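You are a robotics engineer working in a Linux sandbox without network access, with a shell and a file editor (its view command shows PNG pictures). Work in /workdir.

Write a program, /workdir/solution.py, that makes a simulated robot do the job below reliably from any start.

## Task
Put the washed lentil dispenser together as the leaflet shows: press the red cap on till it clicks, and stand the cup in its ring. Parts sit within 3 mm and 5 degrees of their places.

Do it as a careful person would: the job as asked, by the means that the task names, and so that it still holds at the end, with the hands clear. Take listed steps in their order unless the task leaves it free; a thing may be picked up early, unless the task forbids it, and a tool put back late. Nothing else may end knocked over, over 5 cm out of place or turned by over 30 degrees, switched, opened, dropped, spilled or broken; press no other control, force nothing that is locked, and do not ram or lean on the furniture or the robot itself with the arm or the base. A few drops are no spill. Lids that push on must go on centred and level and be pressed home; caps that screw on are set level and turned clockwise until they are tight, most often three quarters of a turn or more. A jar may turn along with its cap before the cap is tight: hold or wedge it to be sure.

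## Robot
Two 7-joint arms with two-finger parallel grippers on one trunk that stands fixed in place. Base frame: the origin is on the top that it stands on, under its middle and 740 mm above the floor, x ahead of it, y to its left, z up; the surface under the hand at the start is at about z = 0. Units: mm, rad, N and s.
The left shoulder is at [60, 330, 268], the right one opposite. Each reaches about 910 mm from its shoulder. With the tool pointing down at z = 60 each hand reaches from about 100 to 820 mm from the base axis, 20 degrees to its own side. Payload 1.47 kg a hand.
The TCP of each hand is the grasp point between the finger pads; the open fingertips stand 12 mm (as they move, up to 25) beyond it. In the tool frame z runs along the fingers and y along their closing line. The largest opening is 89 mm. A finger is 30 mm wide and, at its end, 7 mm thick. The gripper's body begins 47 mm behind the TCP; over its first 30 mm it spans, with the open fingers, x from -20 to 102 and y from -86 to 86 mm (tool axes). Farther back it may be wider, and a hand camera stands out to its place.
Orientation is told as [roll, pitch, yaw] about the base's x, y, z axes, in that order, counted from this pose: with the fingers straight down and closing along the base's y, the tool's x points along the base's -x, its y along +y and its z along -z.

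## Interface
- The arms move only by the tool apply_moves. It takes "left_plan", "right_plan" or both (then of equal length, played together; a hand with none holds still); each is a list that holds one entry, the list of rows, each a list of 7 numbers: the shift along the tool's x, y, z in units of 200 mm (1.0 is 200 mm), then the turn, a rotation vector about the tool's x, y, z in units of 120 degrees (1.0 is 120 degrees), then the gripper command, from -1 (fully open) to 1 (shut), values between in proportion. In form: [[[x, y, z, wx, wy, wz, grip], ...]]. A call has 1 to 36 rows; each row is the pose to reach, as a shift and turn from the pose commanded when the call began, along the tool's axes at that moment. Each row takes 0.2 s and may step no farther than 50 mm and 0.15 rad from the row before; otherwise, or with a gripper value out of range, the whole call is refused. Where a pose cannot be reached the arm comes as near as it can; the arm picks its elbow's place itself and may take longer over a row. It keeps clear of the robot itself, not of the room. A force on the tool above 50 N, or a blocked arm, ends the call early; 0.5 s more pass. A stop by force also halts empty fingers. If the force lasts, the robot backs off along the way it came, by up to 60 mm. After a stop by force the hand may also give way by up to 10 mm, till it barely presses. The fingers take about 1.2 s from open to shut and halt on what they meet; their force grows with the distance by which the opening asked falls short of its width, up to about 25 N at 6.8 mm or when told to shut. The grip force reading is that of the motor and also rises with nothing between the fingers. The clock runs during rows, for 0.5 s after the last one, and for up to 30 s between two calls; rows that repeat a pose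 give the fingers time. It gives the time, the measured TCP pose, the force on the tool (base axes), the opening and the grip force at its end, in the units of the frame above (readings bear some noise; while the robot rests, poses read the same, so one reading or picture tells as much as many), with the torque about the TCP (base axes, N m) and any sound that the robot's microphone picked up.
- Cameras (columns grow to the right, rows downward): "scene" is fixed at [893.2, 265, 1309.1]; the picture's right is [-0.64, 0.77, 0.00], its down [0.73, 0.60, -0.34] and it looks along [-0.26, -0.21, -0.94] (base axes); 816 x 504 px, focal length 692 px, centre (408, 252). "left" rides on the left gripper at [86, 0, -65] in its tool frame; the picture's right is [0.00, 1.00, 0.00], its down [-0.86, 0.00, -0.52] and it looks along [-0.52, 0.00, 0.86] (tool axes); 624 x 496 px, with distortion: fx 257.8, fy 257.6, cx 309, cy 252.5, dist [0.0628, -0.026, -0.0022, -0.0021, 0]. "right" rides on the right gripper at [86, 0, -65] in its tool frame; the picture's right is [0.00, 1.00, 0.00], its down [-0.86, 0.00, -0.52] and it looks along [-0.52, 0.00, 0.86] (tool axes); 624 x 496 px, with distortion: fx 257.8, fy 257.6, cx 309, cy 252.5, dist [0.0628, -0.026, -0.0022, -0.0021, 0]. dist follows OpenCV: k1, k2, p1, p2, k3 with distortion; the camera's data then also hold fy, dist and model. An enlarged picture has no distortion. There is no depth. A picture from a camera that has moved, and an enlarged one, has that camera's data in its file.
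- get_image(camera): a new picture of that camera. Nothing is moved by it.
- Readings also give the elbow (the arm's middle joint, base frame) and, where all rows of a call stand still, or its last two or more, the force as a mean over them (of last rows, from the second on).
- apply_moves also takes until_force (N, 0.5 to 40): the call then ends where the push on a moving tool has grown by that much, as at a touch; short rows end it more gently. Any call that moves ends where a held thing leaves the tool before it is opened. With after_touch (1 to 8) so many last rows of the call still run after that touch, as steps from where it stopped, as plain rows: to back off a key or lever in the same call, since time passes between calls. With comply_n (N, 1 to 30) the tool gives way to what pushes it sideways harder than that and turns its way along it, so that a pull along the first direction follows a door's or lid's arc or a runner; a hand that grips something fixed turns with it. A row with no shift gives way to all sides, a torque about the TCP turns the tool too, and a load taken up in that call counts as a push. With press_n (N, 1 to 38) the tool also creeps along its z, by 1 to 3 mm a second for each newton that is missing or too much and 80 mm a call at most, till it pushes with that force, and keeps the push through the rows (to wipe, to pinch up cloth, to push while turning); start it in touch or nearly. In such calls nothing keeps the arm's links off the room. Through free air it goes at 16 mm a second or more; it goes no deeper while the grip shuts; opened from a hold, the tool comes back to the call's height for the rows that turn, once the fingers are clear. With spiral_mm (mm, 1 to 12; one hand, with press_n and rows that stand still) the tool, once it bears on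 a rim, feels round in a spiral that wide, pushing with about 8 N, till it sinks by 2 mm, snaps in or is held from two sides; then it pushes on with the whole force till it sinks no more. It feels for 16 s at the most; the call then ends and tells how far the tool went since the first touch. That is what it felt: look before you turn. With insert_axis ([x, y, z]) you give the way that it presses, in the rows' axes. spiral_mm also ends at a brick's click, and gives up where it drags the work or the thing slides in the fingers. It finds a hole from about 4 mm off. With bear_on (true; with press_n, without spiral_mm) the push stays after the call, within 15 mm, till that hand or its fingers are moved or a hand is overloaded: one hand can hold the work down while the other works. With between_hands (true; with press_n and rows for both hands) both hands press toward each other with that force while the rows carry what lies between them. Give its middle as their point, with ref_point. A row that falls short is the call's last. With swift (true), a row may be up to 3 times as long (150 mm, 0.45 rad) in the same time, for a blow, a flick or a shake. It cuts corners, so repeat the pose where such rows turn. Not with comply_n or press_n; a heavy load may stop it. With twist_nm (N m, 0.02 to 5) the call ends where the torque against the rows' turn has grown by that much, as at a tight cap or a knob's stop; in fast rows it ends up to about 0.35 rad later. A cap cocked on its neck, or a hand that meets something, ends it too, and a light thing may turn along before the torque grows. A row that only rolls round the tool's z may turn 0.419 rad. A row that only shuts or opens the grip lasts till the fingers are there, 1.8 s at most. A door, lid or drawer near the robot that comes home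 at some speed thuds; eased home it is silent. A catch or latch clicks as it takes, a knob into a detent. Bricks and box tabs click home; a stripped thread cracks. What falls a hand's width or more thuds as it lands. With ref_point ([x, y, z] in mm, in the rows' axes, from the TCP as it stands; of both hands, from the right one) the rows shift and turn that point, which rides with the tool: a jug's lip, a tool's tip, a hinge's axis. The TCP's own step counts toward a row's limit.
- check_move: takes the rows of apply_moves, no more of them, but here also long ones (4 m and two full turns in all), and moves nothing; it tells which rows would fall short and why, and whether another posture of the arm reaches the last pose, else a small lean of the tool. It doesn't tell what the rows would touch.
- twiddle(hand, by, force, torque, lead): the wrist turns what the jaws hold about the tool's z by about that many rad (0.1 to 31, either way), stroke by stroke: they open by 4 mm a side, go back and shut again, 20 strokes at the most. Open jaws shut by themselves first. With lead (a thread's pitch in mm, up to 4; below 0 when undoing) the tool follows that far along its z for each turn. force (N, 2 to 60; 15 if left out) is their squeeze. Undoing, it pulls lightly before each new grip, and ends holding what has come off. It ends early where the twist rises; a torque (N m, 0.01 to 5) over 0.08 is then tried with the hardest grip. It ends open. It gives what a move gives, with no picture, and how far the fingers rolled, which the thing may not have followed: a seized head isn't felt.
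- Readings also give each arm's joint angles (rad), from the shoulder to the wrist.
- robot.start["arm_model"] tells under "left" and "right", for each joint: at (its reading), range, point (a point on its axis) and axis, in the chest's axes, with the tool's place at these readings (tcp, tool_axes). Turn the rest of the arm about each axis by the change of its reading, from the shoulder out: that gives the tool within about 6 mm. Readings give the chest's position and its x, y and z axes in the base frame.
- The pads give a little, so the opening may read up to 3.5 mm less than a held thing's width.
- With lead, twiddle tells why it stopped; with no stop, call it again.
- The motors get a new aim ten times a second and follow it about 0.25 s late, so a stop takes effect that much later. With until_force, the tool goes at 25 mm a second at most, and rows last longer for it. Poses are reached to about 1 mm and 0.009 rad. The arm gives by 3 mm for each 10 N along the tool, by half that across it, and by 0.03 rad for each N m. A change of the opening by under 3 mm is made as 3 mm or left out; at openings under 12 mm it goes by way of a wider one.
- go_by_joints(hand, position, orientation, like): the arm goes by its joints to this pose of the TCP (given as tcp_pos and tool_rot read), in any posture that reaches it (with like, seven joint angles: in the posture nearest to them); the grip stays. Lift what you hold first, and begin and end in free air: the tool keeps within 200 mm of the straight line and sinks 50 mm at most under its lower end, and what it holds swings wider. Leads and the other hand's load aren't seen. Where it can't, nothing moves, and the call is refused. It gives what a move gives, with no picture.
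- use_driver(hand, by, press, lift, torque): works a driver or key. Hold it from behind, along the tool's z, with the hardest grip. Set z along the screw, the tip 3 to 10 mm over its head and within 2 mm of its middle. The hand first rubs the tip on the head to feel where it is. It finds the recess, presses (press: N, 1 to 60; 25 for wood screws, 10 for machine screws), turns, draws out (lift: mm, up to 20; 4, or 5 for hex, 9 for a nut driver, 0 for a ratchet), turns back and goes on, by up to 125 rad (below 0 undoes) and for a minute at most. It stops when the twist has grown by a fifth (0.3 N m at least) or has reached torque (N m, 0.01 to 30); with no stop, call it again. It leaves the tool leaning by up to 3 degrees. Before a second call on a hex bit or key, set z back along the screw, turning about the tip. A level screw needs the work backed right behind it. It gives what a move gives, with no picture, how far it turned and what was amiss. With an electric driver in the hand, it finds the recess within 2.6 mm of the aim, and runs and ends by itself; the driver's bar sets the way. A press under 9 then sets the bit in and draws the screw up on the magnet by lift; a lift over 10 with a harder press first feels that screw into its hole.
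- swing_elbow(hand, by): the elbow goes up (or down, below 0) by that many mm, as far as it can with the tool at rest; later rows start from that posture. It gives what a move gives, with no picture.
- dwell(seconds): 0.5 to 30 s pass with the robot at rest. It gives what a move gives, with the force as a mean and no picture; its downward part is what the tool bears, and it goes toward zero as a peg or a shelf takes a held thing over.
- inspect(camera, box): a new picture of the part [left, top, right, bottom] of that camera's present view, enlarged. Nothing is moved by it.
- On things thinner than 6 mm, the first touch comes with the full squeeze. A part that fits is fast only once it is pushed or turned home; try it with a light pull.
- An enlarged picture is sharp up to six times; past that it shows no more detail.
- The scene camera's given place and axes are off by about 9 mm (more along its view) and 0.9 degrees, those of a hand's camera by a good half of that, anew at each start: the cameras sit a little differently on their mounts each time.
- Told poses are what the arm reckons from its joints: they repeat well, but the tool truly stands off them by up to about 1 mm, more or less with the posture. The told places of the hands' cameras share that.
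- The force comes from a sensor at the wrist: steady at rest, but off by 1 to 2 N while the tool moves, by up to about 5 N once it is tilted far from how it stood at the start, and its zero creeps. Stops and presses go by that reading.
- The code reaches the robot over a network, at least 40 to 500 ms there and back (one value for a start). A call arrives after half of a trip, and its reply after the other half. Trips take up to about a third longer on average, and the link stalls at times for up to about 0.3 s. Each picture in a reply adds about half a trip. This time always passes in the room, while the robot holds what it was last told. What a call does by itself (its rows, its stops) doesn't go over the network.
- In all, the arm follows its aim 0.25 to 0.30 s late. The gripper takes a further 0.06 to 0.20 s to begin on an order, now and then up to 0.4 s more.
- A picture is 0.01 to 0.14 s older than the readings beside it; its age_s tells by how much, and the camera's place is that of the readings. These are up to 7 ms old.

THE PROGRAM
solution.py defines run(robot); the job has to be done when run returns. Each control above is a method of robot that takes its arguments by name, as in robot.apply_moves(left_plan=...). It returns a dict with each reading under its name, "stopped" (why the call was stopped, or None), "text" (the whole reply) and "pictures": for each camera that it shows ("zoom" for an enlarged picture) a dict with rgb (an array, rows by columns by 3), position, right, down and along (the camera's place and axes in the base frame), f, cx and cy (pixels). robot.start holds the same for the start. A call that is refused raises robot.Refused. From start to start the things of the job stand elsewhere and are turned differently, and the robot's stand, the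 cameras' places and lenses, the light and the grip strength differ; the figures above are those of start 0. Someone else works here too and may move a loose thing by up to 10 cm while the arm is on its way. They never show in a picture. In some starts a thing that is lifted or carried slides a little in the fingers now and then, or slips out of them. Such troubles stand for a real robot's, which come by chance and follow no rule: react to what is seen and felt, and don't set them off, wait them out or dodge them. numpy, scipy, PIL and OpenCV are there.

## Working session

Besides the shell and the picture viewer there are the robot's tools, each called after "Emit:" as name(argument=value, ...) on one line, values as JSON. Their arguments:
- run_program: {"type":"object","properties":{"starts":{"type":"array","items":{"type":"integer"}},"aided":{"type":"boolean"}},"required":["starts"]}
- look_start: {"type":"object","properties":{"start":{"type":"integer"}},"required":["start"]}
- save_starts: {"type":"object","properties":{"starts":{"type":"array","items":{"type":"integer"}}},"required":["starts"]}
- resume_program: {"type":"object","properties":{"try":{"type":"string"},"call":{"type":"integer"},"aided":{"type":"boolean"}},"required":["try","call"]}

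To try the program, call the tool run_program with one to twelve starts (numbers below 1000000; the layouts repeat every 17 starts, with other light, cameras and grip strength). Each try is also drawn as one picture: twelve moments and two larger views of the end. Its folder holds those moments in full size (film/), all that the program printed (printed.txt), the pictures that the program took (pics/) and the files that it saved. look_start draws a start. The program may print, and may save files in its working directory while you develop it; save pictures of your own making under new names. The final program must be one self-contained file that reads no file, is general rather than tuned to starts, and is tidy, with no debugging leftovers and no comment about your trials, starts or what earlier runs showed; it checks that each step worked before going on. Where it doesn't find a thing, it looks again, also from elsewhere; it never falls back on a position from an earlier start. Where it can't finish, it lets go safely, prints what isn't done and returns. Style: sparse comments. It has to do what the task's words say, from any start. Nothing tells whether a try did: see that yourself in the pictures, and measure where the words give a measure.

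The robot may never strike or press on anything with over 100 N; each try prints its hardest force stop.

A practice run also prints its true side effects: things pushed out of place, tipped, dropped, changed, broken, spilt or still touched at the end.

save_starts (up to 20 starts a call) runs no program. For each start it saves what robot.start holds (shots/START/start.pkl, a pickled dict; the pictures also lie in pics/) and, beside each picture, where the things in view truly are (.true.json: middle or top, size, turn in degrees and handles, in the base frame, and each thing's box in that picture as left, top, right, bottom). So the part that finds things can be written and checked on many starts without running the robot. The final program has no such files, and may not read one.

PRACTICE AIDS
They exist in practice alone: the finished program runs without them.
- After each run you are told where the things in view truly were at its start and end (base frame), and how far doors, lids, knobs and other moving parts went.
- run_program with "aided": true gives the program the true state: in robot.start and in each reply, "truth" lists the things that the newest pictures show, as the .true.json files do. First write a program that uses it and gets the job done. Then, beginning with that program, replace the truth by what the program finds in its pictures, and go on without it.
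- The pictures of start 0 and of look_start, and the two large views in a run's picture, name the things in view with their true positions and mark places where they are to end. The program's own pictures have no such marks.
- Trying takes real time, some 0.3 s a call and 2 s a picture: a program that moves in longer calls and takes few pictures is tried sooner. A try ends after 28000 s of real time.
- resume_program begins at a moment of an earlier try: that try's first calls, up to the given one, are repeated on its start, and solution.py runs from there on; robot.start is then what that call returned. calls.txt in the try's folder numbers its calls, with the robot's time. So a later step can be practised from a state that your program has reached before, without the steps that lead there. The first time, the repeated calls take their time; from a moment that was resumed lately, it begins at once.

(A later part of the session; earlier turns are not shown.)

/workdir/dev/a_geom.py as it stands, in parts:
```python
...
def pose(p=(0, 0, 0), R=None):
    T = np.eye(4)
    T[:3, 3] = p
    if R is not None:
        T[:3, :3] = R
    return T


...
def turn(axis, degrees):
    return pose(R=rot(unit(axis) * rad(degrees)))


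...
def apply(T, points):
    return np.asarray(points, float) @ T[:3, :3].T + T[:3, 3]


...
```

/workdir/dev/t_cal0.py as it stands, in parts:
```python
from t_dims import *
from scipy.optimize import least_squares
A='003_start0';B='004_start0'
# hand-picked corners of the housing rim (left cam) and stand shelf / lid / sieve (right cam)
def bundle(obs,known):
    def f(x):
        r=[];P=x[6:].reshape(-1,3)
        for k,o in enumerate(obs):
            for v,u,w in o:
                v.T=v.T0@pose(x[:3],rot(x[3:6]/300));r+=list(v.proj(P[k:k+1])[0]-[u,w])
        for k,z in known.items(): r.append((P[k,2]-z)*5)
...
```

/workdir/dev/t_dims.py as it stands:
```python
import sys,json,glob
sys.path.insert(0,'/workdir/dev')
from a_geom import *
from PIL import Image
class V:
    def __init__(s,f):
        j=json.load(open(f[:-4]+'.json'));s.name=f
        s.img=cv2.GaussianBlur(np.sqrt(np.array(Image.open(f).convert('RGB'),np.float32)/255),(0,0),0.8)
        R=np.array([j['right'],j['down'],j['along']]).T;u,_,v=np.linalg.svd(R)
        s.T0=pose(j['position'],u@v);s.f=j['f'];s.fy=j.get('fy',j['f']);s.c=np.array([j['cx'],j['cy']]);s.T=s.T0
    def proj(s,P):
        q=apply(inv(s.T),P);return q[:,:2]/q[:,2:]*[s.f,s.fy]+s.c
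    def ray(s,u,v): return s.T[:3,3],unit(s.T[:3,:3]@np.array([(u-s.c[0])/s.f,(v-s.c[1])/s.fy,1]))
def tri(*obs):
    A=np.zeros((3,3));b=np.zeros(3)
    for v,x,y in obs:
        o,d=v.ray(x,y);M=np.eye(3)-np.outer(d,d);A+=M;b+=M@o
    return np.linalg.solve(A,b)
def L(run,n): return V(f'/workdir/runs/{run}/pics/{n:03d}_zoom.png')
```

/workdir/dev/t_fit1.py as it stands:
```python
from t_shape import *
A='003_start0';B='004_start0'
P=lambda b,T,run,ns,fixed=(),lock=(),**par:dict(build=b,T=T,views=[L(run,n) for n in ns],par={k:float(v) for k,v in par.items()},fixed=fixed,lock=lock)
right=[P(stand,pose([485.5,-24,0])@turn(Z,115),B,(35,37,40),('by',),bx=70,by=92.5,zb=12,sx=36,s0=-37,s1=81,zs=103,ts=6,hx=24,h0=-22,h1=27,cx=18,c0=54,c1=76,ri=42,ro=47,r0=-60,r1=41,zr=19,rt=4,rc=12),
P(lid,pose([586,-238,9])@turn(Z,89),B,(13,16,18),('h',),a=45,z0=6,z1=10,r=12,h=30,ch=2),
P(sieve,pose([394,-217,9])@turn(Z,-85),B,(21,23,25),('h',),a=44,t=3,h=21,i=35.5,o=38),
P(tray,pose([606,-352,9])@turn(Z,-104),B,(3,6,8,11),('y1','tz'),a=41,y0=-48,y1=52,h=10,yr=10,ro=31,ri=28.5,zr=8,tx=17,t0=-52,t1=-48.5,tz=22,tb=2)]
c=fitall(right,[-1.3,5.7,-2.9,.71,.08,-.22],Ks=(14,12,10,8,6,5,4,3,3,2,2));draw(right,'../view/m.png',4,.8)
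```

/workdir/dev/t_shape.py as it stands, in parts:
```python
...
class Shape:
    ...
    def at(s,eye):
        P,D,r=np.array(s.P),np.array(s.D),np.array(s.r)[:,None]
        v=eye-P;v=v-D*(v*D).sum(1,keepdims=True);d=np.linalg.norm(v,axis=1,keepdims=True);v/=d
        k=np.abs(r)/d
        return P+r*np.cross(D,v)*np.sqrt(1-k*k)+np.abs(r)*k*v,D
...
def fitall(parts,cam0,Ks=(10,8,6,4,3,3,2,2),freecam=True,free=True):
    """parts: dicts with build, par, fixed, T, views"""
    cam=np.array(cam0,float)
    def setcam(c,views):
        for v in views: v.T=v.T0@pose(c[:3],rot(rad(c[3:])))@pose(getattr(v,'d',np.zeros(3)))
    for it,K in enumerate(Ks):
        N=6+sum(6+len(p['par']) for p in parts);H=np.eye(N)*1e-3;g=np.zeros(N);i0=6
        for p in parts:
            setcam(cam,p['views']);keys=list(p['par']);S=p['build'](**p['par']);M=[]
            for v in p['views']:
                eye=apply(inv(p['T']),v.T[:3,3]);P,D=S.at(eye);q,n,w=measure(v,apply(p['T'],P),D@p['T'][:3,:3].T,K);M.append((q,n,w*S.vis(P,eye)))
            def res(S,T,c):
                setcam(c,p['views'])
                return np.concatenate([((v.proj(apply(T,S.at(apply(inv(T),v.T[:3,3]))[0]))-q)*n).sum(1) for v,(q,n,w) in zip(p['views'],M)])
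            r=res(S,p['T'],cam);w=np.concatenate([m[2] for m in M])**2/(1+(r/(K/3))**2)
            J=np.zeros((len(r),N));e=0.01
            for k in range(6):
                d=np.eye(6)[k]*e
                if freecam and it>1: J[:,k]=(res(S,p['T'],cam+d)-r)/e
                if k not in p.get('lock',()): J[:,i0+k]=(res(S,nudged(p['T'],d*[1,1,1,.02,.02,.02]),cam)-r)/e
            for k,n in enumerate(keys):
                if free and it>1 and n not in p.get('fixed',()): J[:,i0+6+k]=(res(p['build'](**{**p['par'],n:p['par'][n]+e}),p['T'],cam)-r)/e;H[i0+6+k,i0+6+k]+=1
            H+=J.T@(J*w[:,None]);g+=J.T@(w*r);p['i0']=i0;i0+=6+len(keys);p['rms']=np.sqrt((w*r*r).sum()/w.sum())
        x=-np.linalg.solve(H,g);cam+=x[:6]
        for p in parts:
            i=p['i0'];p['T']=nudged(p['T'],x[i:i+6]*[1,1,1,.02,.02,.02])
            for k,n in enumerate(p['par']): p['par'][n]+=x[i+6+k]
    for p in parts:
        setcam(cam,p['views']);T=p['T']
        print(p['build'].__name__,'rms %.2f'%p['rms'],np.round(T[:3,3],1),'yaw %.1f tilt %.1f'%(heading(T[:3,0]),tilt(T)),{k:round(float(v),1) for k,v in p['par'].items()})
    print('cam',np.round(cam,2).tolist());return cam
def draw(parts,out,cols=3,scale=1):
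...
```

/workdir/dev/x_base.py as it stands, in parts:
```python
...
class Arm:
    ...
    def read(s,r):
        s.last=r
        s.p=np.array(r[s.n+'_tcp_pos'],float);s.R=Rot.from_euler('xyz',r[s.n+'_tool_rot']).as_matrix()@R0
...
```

View /workdir/view/m.png

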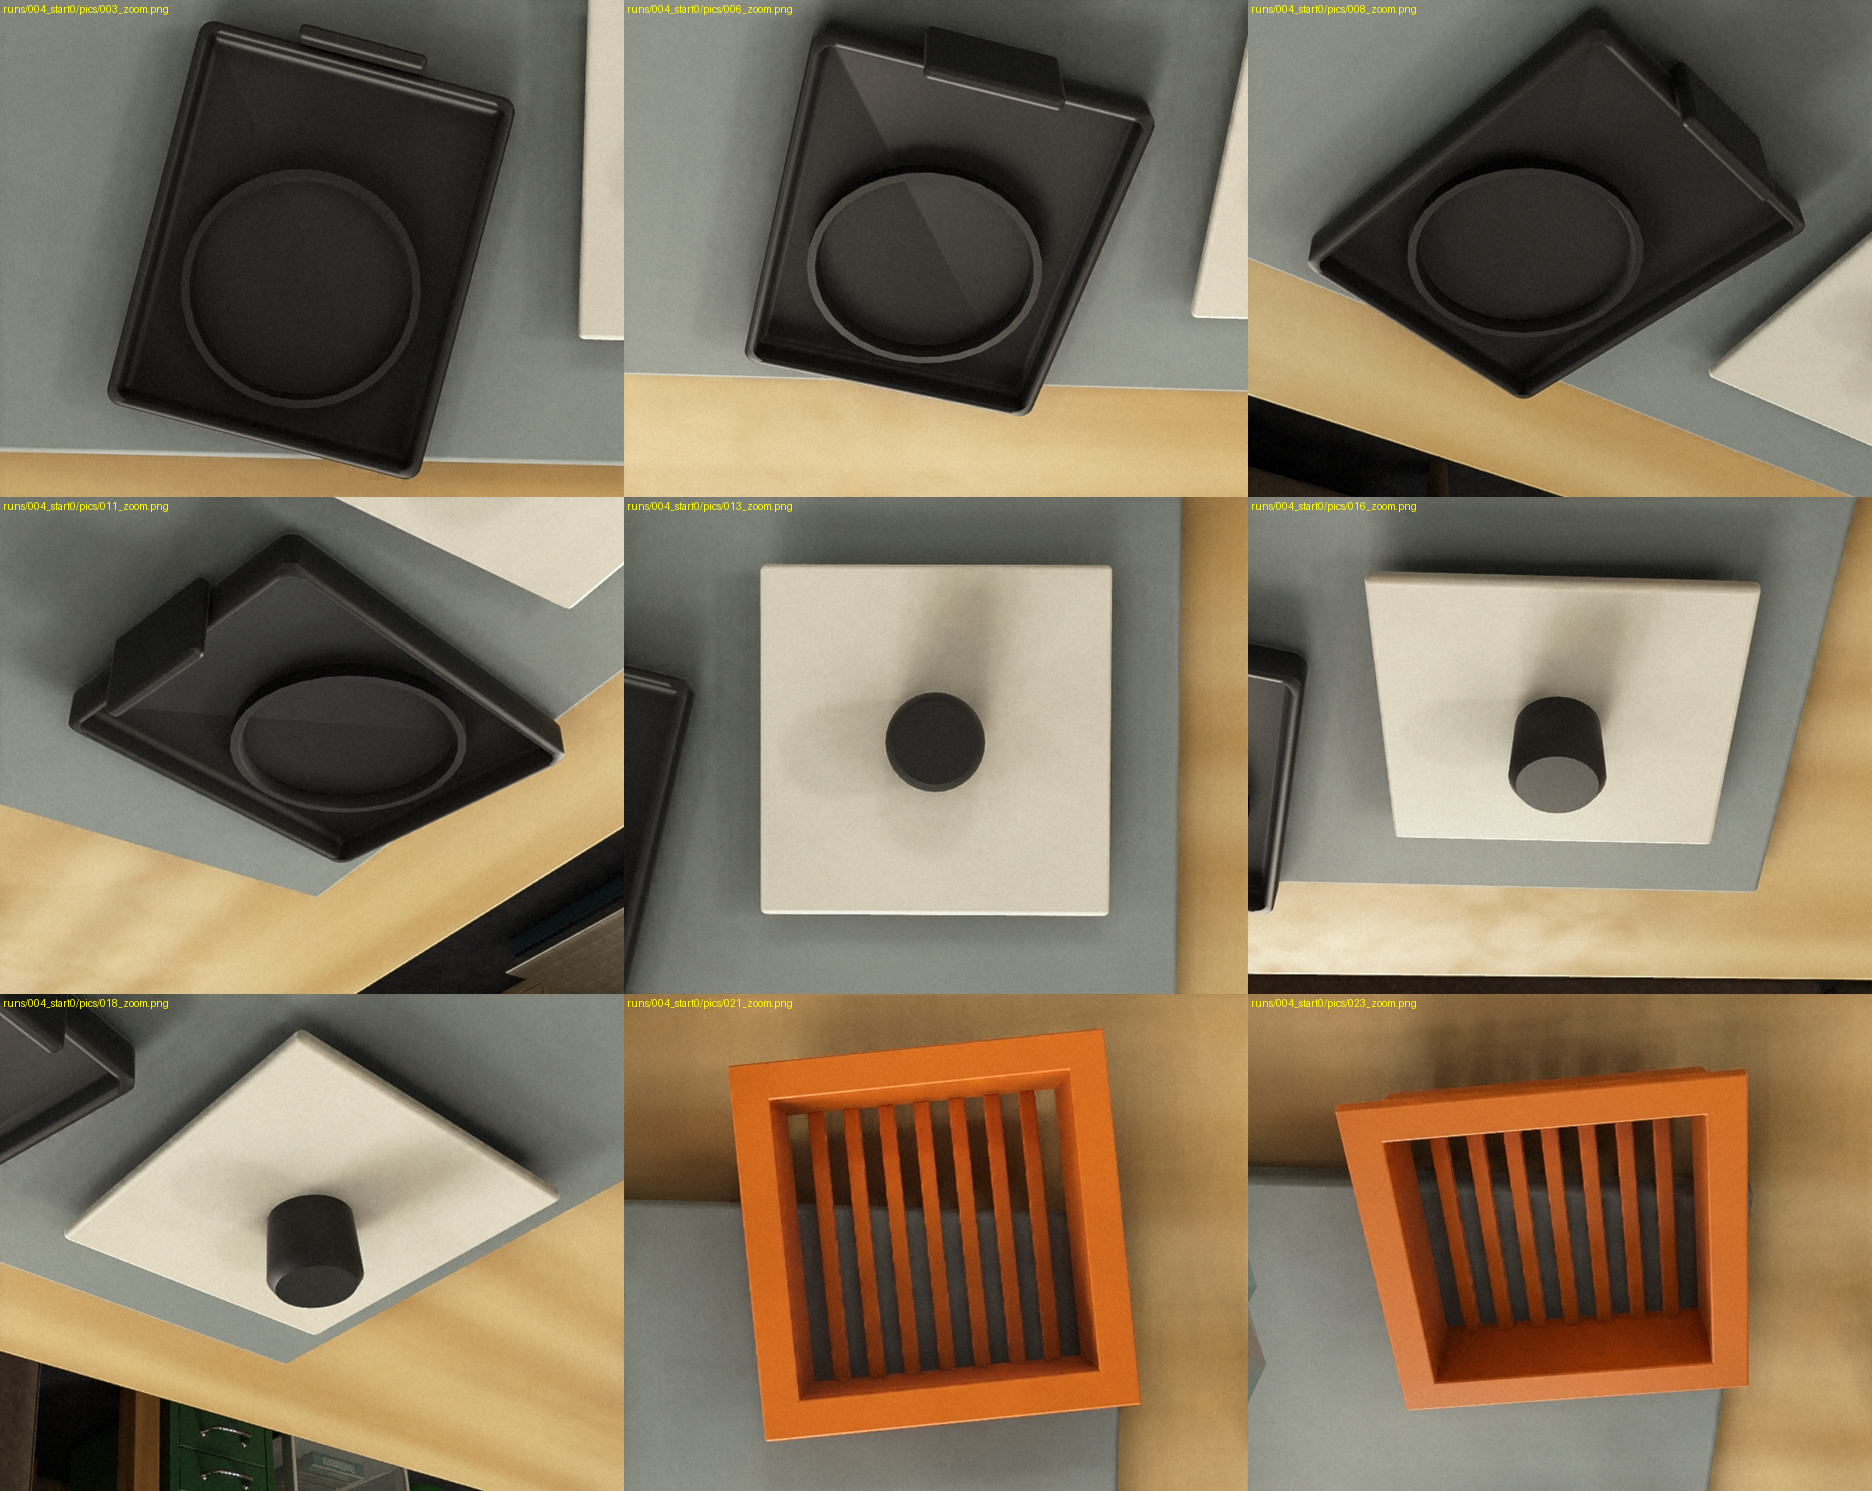

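```bash
cd /workdir/dev; python3 - <<'E'
s=open('t_shape.py').read()
s=s.replace("k=np.abs(r)/d","k=np.minimum(np.abs(r)/d,0.99)")
s=s.replace("@pose(getattr(v,'d',np.zeros(3)))","@pose(v.d[:3],rot(rad(v.d[3:])))")
s=s.replace("    def setcam","    VS=[v for p in parts for v in p['views']]\n    for v in VS: v.d=np.zeros(6)\n    def setcam")
s=s.replace("for p in parts);H=np.eye(N)*1e-3;g=np.zeros(N);i0=6","""for p in parts)+6*len(VS);H=np.eye(N)*1e-3;g=np.zeros(N);i0=6+6*len(VS)
        pw=np.tile(1/np.array([.5,.5,.5,.1,.1,.1])**2,len(VS))*3;ii=np.arange(6,i0);H[ii,ii]+=pw;g[ii]+=pw*np.concatenate([v.d for v in VS])""")
s=s.replace("            for k,n in enumerate(keys):\n                if free","""            for v in p['views']:
                for k in range(6):
                    v.d[k]+=e;J[:,6+6*VS.index(v)+k]=(res(S,p['T'],cam)-r)/e;v.d[k]-=e
            for k,n in enumerate(keys):
                if free""")
s=s.replace("cam+=x[:6]\n","cam+=x[:6]\n        for k,v in enumerate(VS): v.d+=x[6+6*k:12+6*k]\n")
s=s.replace("    print('cam'","    print('view offs',np.round(np.std([v.d for v in VS],axis=0),2))\n    print('cam'")
open('t_shape.py','w').write(s)
E
time python3 t_fit1.py
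```

```text
stand rms 0.41 [485.2 -24.5   2.6] yaw 114.8 tilt 0.2 {'bx': 69.7, 'by': 92.5, 'zb': 12.0, 'sx': 36.6, 's0': -38.3, 's1': 81.3, 'zs': 101.9, 'ts': 5.3, 'hx': 24.0, 'h0': -22.8, 'h1': 27.2, 'cx': 19.9, 'c0': 54.9, 'c1': 80.7, 'ri': 42.2, 'ro': 47.6, 'r0': -66.0, 'r1': 43.7, 'zr': 18.9, 'rt': 3.0, 'rc': 14.7}
lid rms 0.48 [ 586.3 -237.9    9.7] yaw 88.9 tilt 0.3 {'a': 45.6, 'z0': 5.7, 'z1': 9.8, 'r': 11.9, 'h': 30.0, 'ch': 1.7}
sieve rms 0.33 [ 394.  -217.     8.7] yaw -83.8 tilt 0.2 {'a': 44.9, 't': -0.0, 'h': 21.0, 'i': 35.9, 'o': 37.5}
tray rms 0.49 [ 606.8 -351.7    9.6] yaw -104.4 tilt 0.2 {'a': 41.8, 'y0': -48.8, 'y1': 52.0, 'h': 9.4, 'yr': 11.0, 'ro': 30.1, 'ri': 30.1, 'zr': 6.8, 'tx': 16.1, 't0': -53.1, 't1': -50.0, 'tz': 22.0, 'tb': -0.2}
view offs [0.16 0.13 0.19 0.03 0.03 0.01]
cam [-0.48, 3.04, -6.17, 0.14, -0.03, -0.63]
real	0m4.609s
user	0m7.526s
sys	0m0.120s
```

View /workdir/view/m.png

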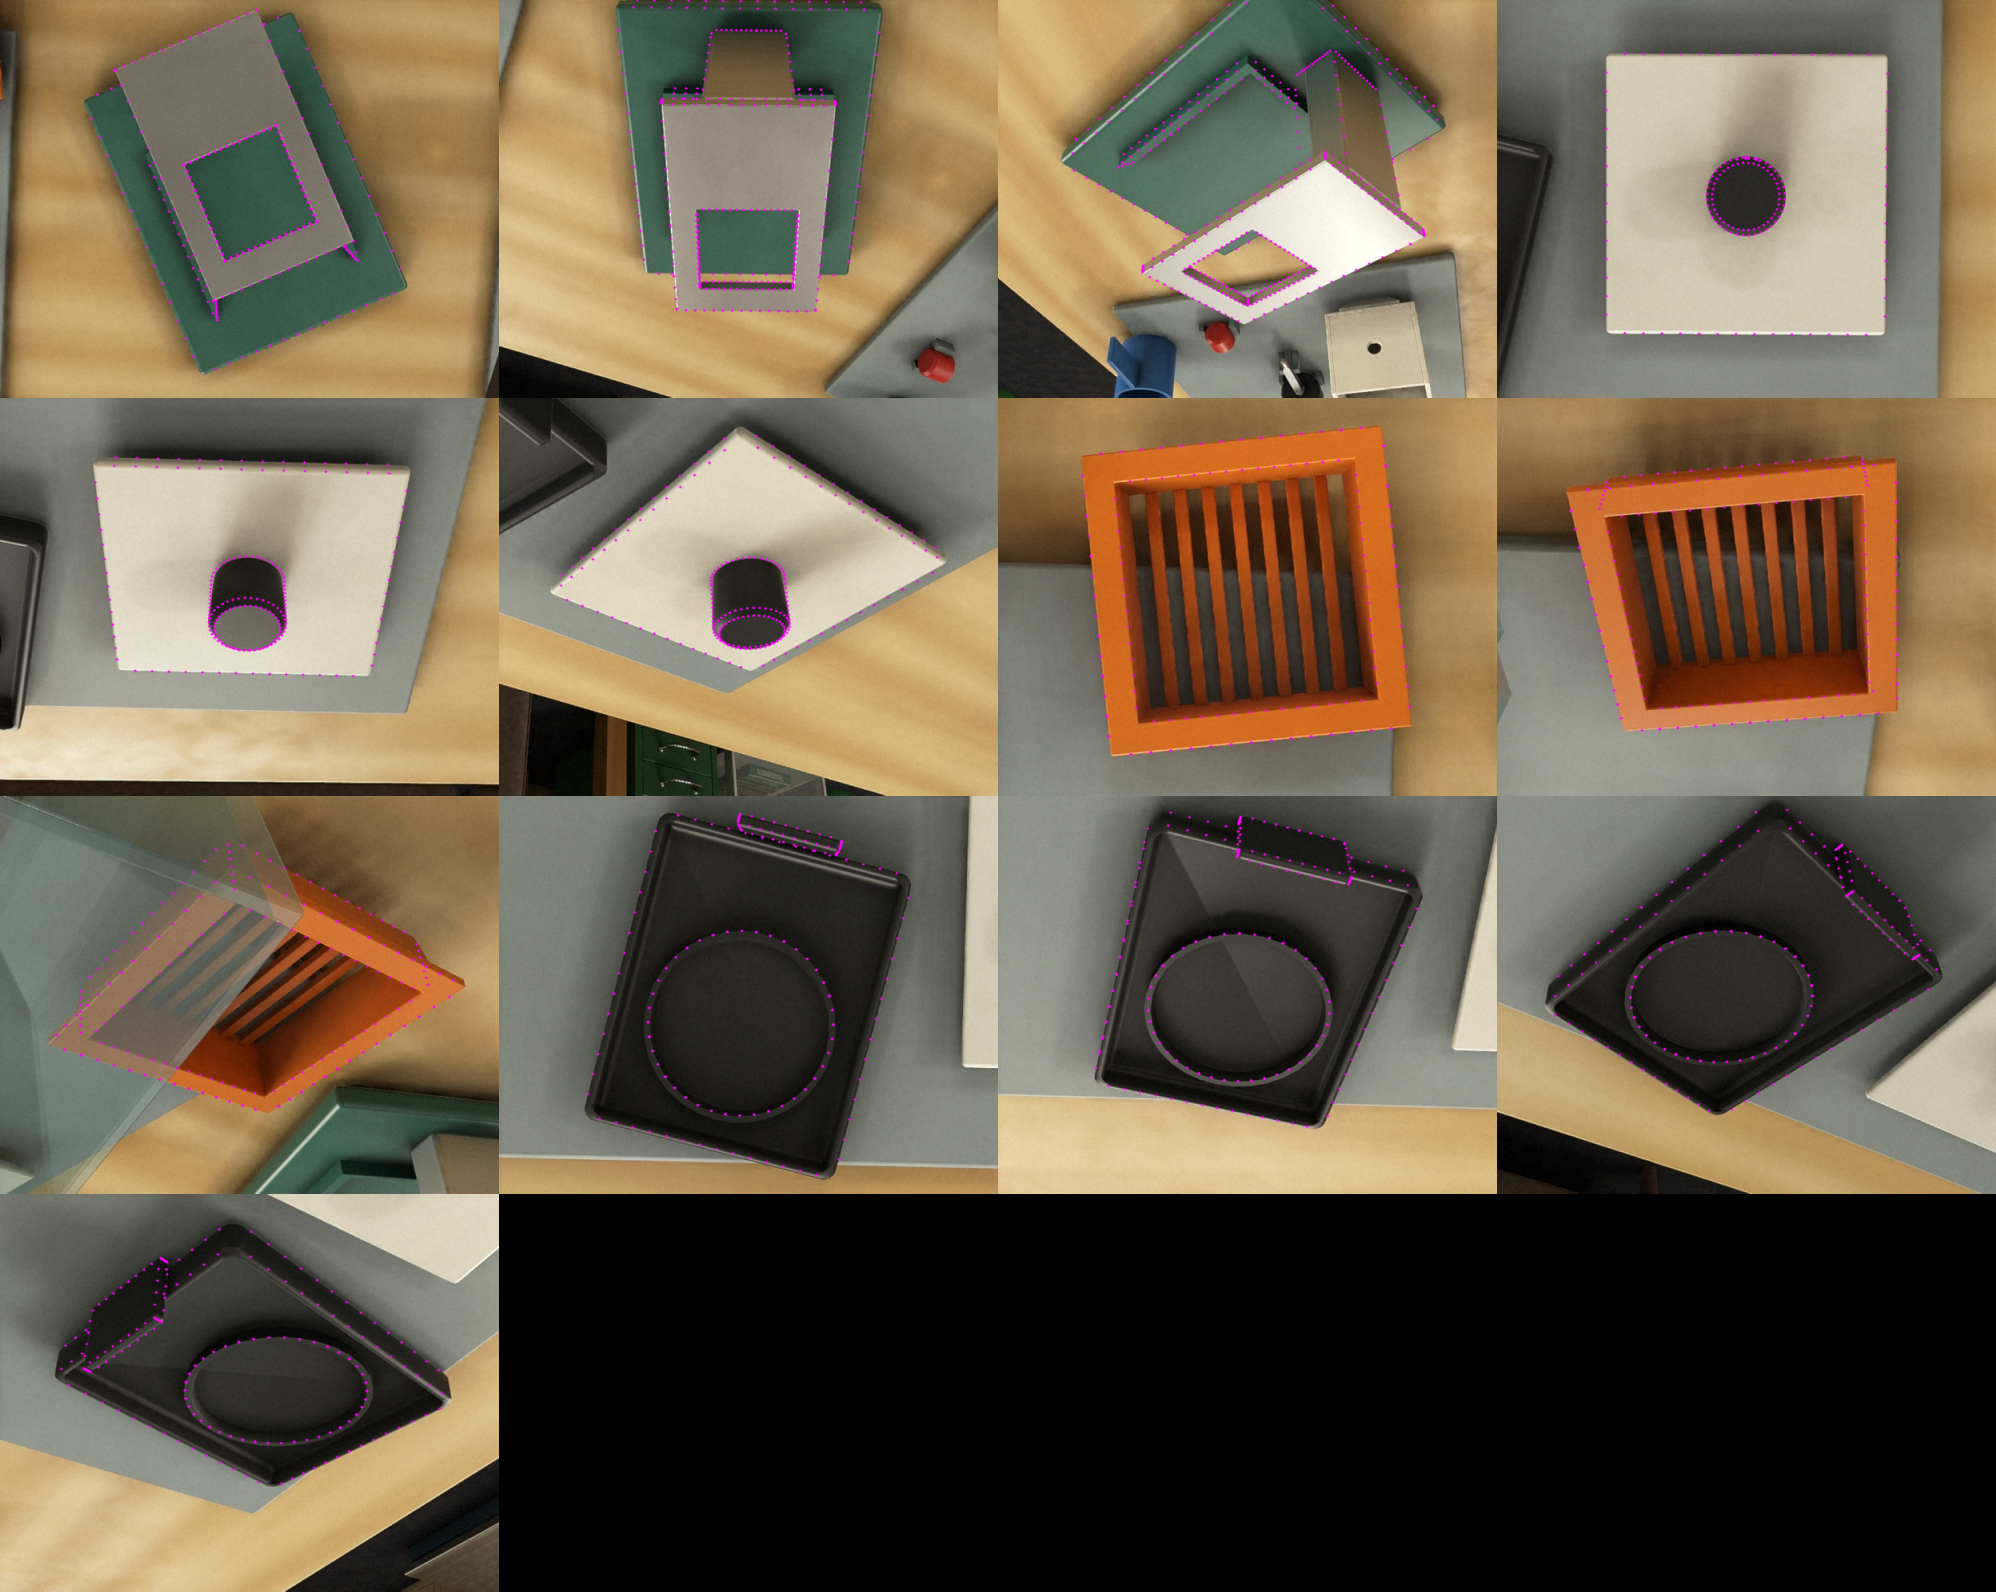

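```bash
cd /workdir/dev; cat > t_fit1.py <<'E'
from t_shape import *
A='003_start0';B='004_start0'
P=lambda b,T,run,ns,fixed=(),lock=(),**par:dict(build=b,T=T,views=[L(run,n) for n in ns],par={k:float(v) for k,v in par.items()},fixed=fixed,lock=lock)
right=[P(stand,pose([485.2,-24,0])@turn(Z,114.8),B,(35,37,40),('zs',),bx=69.5,by=92,zb=13,sx=36,s0=-37.5,s1=80.5,zs=103,ts=5,hx=23.7,h0=-22.3,h1=27,cx=19.5,c0=62,c1=80,ri=42,ro=47,r0=-65,r1=43,zr=20,rt=4,rc=14),
P(lid,pose([586,-237.5,9])@turn(Z,89),B,(13,16,18),('a',),lock=(2,),a=44.9,z0=6,z1=10,r=12,h=30,ch=2),
P(sieve,pose([394,-217,9])@turn(Z,-84),B,(21,23,25),('a','h','t'),a=44,t=3,h=21,i=35.2,o=37.5),
P(tray,pose([606.5,-351.5,9])@turn(Z,-104.4),B,(3,6,8,11),('y1',),lock=(2,),a=41,y0=-48,y1=52,h=10,yr=11,ro=32,ri=29.5,zr=7.5,tx=16,t0=-52,t1=-48.5,tz=22,tb=0)]
c=fitall(right,[-0.5,3,-1,.14,-.03,-.63],Ks=(8,6,4,3,3,2,2,2))
hp=[P(hopper,pose([373,-331,54])@turn(Z,-80)@turn(X,11*s)@pose([0,0,-46]),B,(28,30,32),('a','h'),a=42,w=2.5,h=92,z2=40,z1=10,na=26,nb=34,ia=21,ib=29) for s in(-1,)]
fitall(hp,c,Ks=(14,12,10,8,6,4,3,3,2,2),freecam=False)
left=[P(housing,pose([453,195,9])@turn(Z,87),A,(3,6,8,11,13),('a','b','h'),a=27,b=35,w=3,z0=14,h=80,zh=43,rh=5.5,sa=22,sb=23,sz=8,sc=4),
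P(wheel,pose([460,295,40])@turn(Z,87),A,(16,18,21,23,26),(),R=28,w=18,t=1.5,r=7,l=23,q=4),
P(axle,pose([543.8,289,28])@turn(Z,88),A,(28,30,33,36,38),(),R=19,k1=23,ch=2,cr=5,cl=3,q=3.5,x1=-50,x2=-54.5,pr=2.5,x3=-65),
P(cap,pose([582.3,188,20])@turn(Z,88),A,(41,43,45,48,50),(),R=11,l=18,ch=2,rh=2.8),
P(cup,pose([657.6,195,9])@turn(Z,-6),B,(48,50,53),(),R=25,ri=22,h=50,L=75,t=2.5,z0=28,z1=48)]
c=fitall(left[:2],[0,0,0,0,0,0],Ks=(25,20,14,12,10,8,6,4,3,3,2,2))
for p in left[2:]: fitall([p],c,Ks=(25,20,14,12,10,8,6,4,3,3,2,2),freecam=False)
c=fitall(left,c,Ks=(3,3,3,2,2))
draw(hp+left,'../view/m.png',5,.62)
E
time python3 t_fit1.py
```

```text
stand rms 0.38 [ 4.856e+02 -2.340e+01 -2.000e-01] yaw 114.9 tilt 0.1 {'bx': 69.8, 'by': 91.8, 'zb': 12.8, 'sx': 36.2, 's0': -37.2, 's1': 81.1, 'zs': 103.0, 'ts': 5.3, 'hx': 23.7, 'h0': -21.8, 'h1': 27.7, 'cx': 20.0, 'c0': 62.5, 'c1': 80.2, 'ri': 41.7, 'ro': 47.0, 'r0': -65.4, 'r1': 43.9, 'zr': 20.7, 'rt': 3.0, 'rc': 15.9}
lid rms 0.41 [ 586.3 -237.4    9. ] yaw 89.0 tilt 0.2 {'a': 44.9, 'z0': 6.0, 'z1': 9.9, 'r': 11.9, 'h': 29.8, 'ch': 1.8}
sieve rms 0.35 [ 393.6 -216.7    8.8] yaw -83.7 tilt 0.1 {'a': 44.0, 't': 3.0, 'h': 21.0, 'i': 35.2, 'o': 36.5}
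tray rms 0.45 [ 606.3 -351.     9. ] yaw -104.3 tilt 0.0 {'a': 41.2, 'y0': -47.7, 'y1': 52.0, 'h': 9.0, 'yr': 11.6, 'ro': 31.8, 'ri': 29.7, 'zr': 6.3, 'tx': 15.9, 't0': -51.8, 't1': -48.7, 'tz': 20.8, 'tb': -0.6}
view offs [0.15 0.19 0.19 0.03 0.03 0.01]
cam [-0.39, 2.26, -1.47, 0.07, 0.05, -0.67]
hopper rms 0.67 [ 364.4 -331.8    7.4] yaw -79.4 tilt 11.1 {'a': 42.0, 'w': 1.6, 'h': 92.0, 'z2': 40.3, 'z1': 7.9, 'na': 25.9, 'nb': 34.1, 'ia': 21.8, 'ib': 28.3}
view offs [0.16 0.07 0.08 0.01 0.03 0.  ]
cam [-0.39, 2.26, -1.47, 0.07, 0.05, -0.67]Traceback (most recent call last):
  File "/workdir/dev/t_fit1.py", line 11, in <module>
    left=[P(housing,pose([453,195,9])@turn(Z,87),A,(3,6,8,11,13),('a','b','h'),a=27,b=35,w=3,z0=14,h=80,zh=43,rh=5.5,sa=22,sb=23,sz=8,sc=4),
          ~^^^^^^^^^^^^^^^^^^^^^^^^^^^^^^^^^^^^^^^^^^^^^^^^^^^^^^^^^^^^^^^^^^^^^^^^^^^^^^^^^^^^^^^^^^^^^^^^^^^^^^^^^^^^^^^^^^^^^^^^^^^^^^^^
TypeError: <lambda>() got multiple values for argument 'b'

real	0m3.785s
user	0m6.340s
sys	0m0.112s
```

View /workdir/view/m.png

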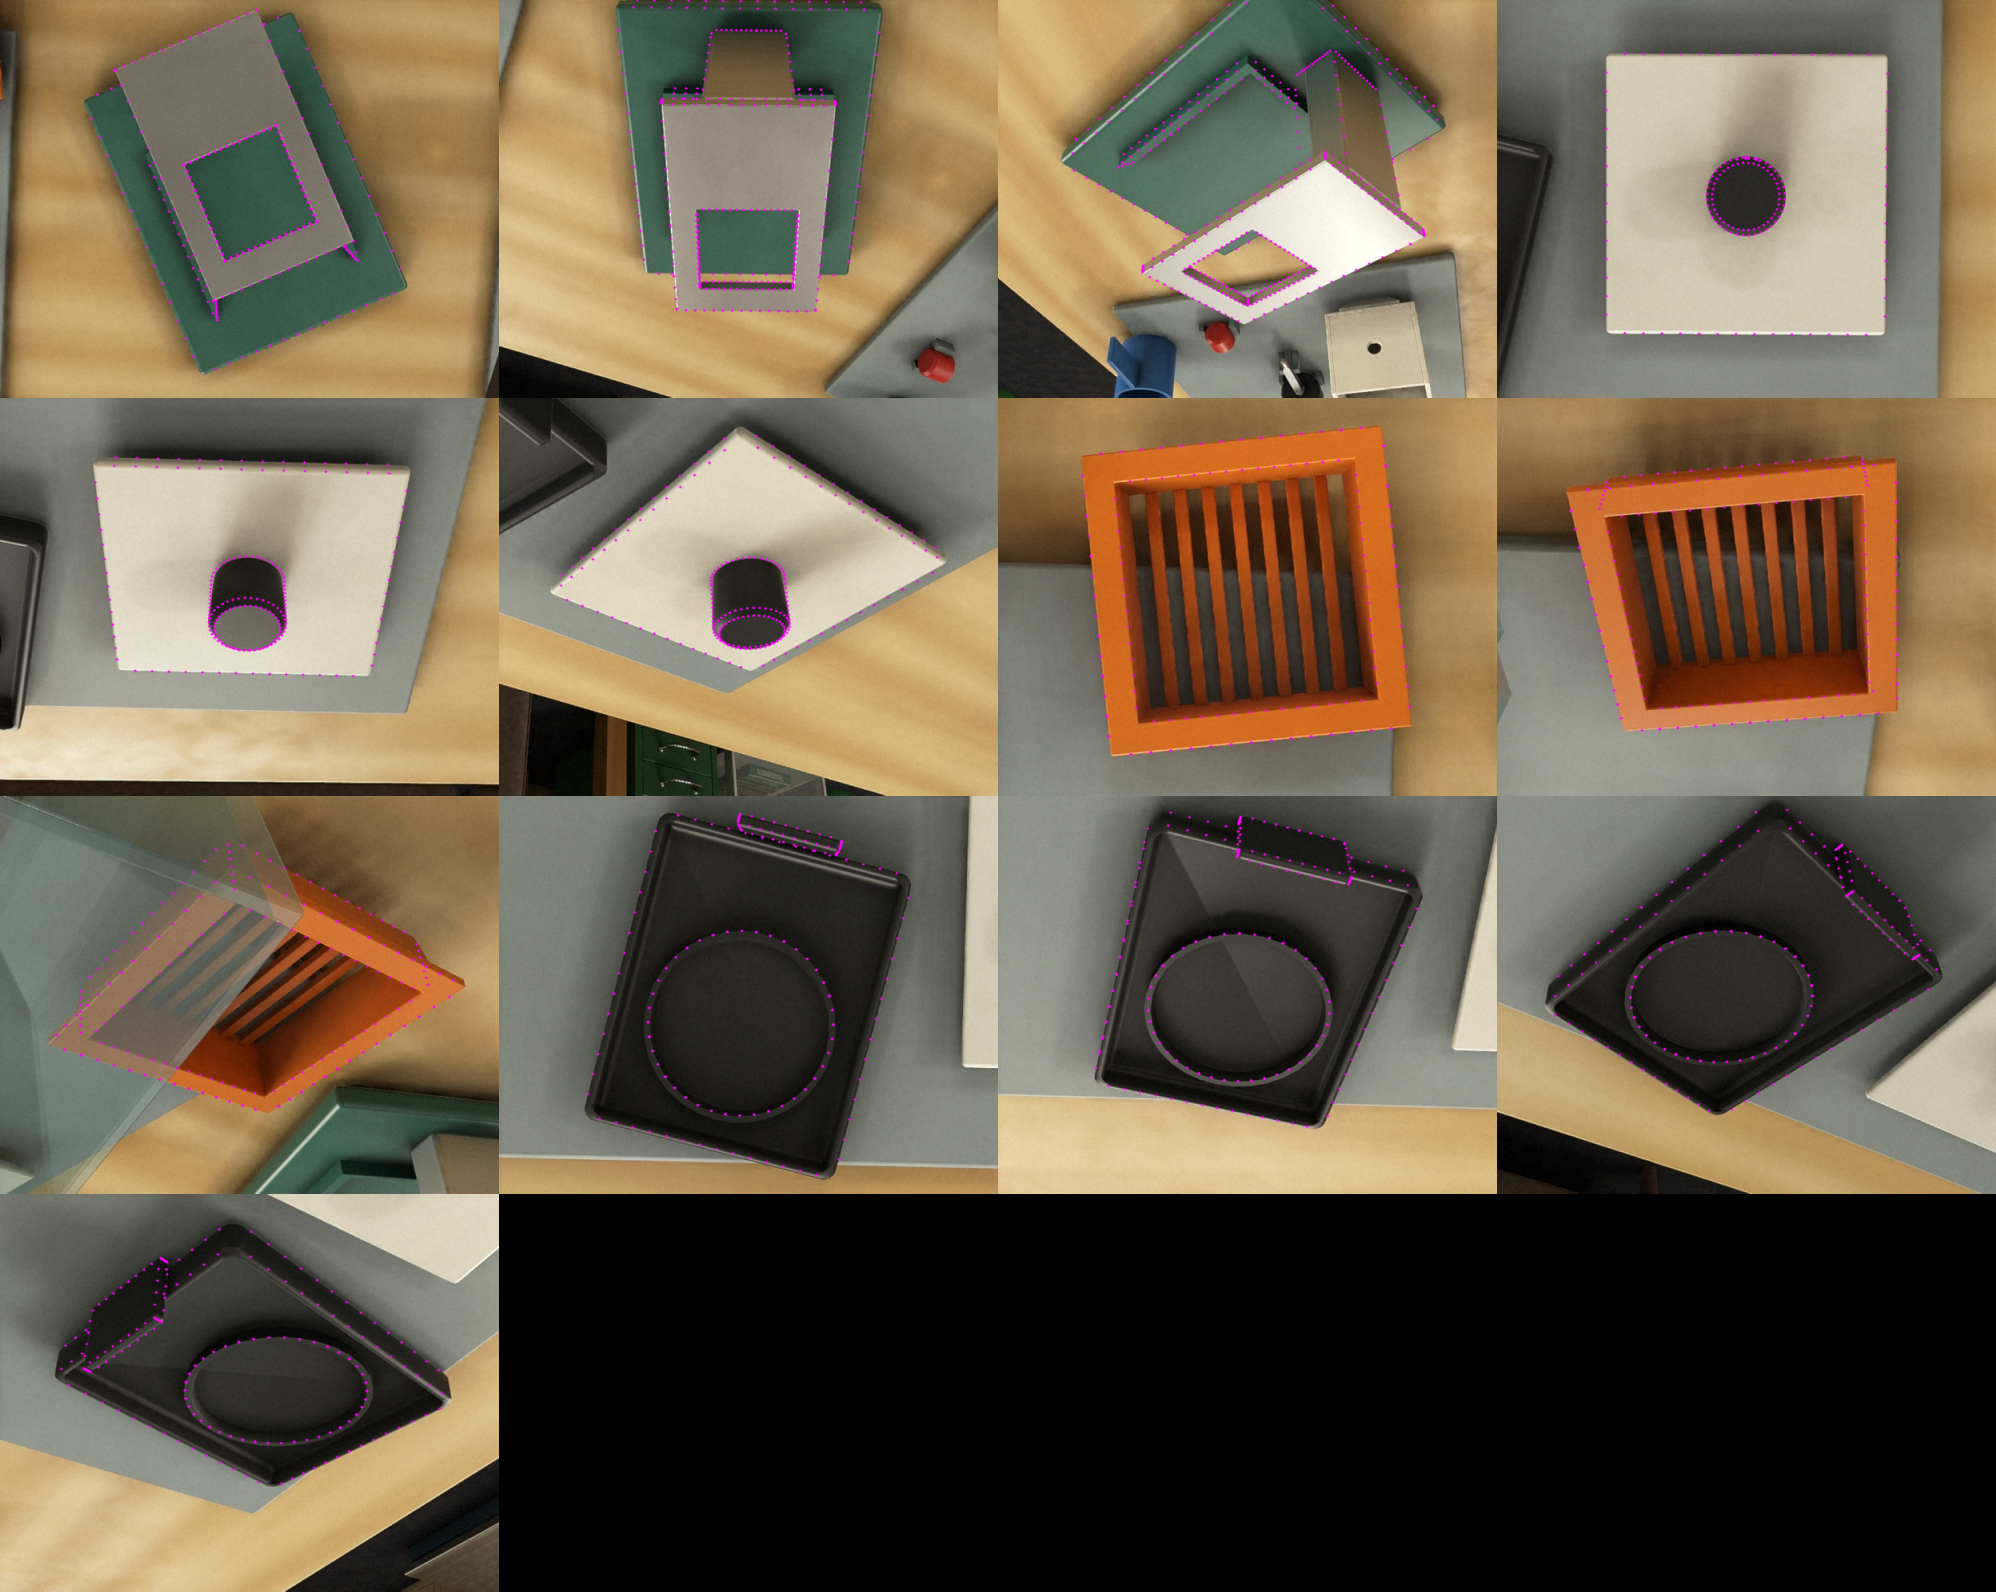

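```bash
cd /workdir/dev; rm ../view/m.png; sed -i 's/P=lambda b,T,run,ns,fixed=(),lock=(),\*\*par:dict(build=b,/P=lambda bld,T,run,ns,fixed=(),lock=(),**par:dict(build=bld,/' t_fit1.py
python3 - <<'E'
s=open('t_fit1.py').read()
s=s.replace("c=fitall(left[:2],[0,0,0,0,0,0],Ks=(25,20,14,12,10,8,6,4,3,3,2,2))","""from scipy.optimize import least_squares
a=left[0]['views'];pts=apply(left[0]['T'],[(-27,35,80),(27,35,80),(27,-35,80),(-27,-35,80)])
ob=[(0,0,188,69),(0,1,452,85),(0,2,432,426),(0,3,168,410),(1,0,178,223),(1,1,456,236),(1,2,416,474),(1,3,181,465)]
def f(x):
    for v in a: v.T=v.T0@pose(x[:3],rot(rad(x[3:])))
    return np.r_[np.ravel([a[i].proj(pts[k:k+1])[0]-[u,w] for i,k,u,w in ob]),x*[.3,.3,.3,3,3,3]]
c=least_squares(f,np.zeros(6)).x;print(c)
c=fitall(left[:2],c,Ks=(14,12,10,8,6,4,3),free=False)
c=fitall(left[:2],c,Ks=(6,6,6,6,5,4,3,3,2,2))""").replace("fitall([p],c,Ks=(25,20,14,12,10,8,6,4,3,3,2,2),freecam=False)","fitall([p],c,Ks=(25,20,14,12,10,8),freecam=False,free=False);fitall([p],c,Ks=(8,8,8,8,6,4,3,3,2,2),freecam=False)")
open('t_fit1.py','w').write(s)
E
python3 t_fit1.py | grep -v '^view' | tail -22; ls ../view/m.png
```

```text
cam [1.62, -1.09, 10.25, -0.68, 0.02, -0.14]
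housing rms 0.34 [454.2 195.2   9.3] yaw 86.9 tilt 0.2 {'a': 27.0, 'b': 35.0, 'w': 3.3, 'z0': 14.0, 'h': 80.0, 'zh': 46.0, 'rh': 4.2, 'sa': 23.3, 'sb': 23.4, 'sz': 8.8, 'sc': 6.7}
wheel rms 0.47 [460.1 295.3  40. ] yaw 87.0 tilt 7.3 {'R': 28.0, 'w': 18.5, 't': 1.2, 'r': 6.9, 'l': 23.1, 'q': 3.9}
cam [0.49, 0.7, 10.42, -0.26, 0.27, -0.23]
axle rms 1.55 [544.  289.7  28.4] yaw 86.9 tilt 0.0 {'R': 19.0, 'k1': 23.0, 'ch': 2.0, 'cr': 5.0, 'cl': 3.0, 'q': 3.5, 'x1': -50.0, 'x2': -54.5, 'pr': 2.5, 'x3': -65.0}
cam [0.49, 0.7, 10.42, -0.26, 0.27, -0.23]
axle rms 0.31 [543.9 290.7  28.2] yaw 87.0 tilt 0.2 {'R': 19.0, 'k1': 22.0, 'ch': 2.0, 'cr': 4.9, 'cl': 2.9, 'q': 3.6, 'x1': -50.5, 'x2': -55.4, 'pr': 2.8, 'x3': -66.5}
cam [0.49, 0.7, 10.42, -0.26, 0.27, -0.23]
cap rms 0.87 [582.9 188.1  20.7] yaw 86.9 tilt 39.5 {'R': 11.0, 'l': 18.0, 'ch': 2.0, 'rh': 2.8}
cam [0.49, 0.7, 10.42, -0.26, 0.27, -0.23]
cap rms 0.37 [583.1 188.1  20.1] yaw 87.0 tilt 62.8 {'R': 11.0, 'l': 18.1, 'ch': 2.0, 'rh': 3.1}
cam [0.49, 0.7, 10.42, -0.26, 0.27, -0.23]
cup rms 1.10 [658.6 195.3   9.4] yaw -5.8 tilt 0.4 {'R': 25.0, 'ri': 22.0, 'h': 50.0, 'L': 75.0, 't': 2.5, 'z0': 28.0, 'z1': 48.0}
cam [0.49, 0.7, 10.42, -0.26, 0.27, -0.23]
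cup rms 0.33 [658.5 195.5  10.6] yaw -6.0 tilt 0.1 {'R': 25.0, 'ri': 21.9, 'h': 48.9, 'L': 74.8, 't': 2.1, 'z0': 27.3, 'z1': 48.7}
cam [0.49, 0.7, 10.42, -0.26, 0.27, -0.23]
housing rms 0.35 [454.2 195.2   9.2] yaw 86.9 tilt 0.2 {'a': 27.0, 'b': 35.0, 'w': 3.3, 'z0': 14.0, 'h': 80.0, 'zh': 46.0, 'rh': 4.1, 'sa': 23.3, 'sb': 23.4, 'sz': 8.9, 'sc': 6.7}
wheel rms 0.46 [460.2 295.2  39.8] yaw 86.9 tilt 7.3 {'R': 28.0, 'w': 18.5, 't': 1.2, 'r': 6.9, 'l': 23.1, 'q': 3.9}
axle rms 0.33 [544.  290.4  28. ] yaw 86.9 tilt 0.2 {'R': 19.0, 'k1': 22.1, 'ch': 2.0, 'cr': 4.9, 'cl': 2.8, 'q': 3.6, 'x1': -50.5, 'x2': -55.4, 'pr': 2.8, 'x3': -66.4}
cap rms 0.37 [583.2 188.1  20. ] yaw 86.9 tilt 63.7 {'R': 11.0, 'l': 18.1, 'ch': 2.0, 'rh': 3.1}
cup rms 0.31 [658.5 195.4  10.6] yaw -6.0 tilt 0.1 {'R': 25.0, 'ri': 21.9, 'h': 48.9, 'L': 74.8, 't': 2.0, 'z0': 27.3, 'z1': 48.8}
cam [0.76, 0.42, 10.57, -0.31, 0.21, -0.16]
../view/m.png
```

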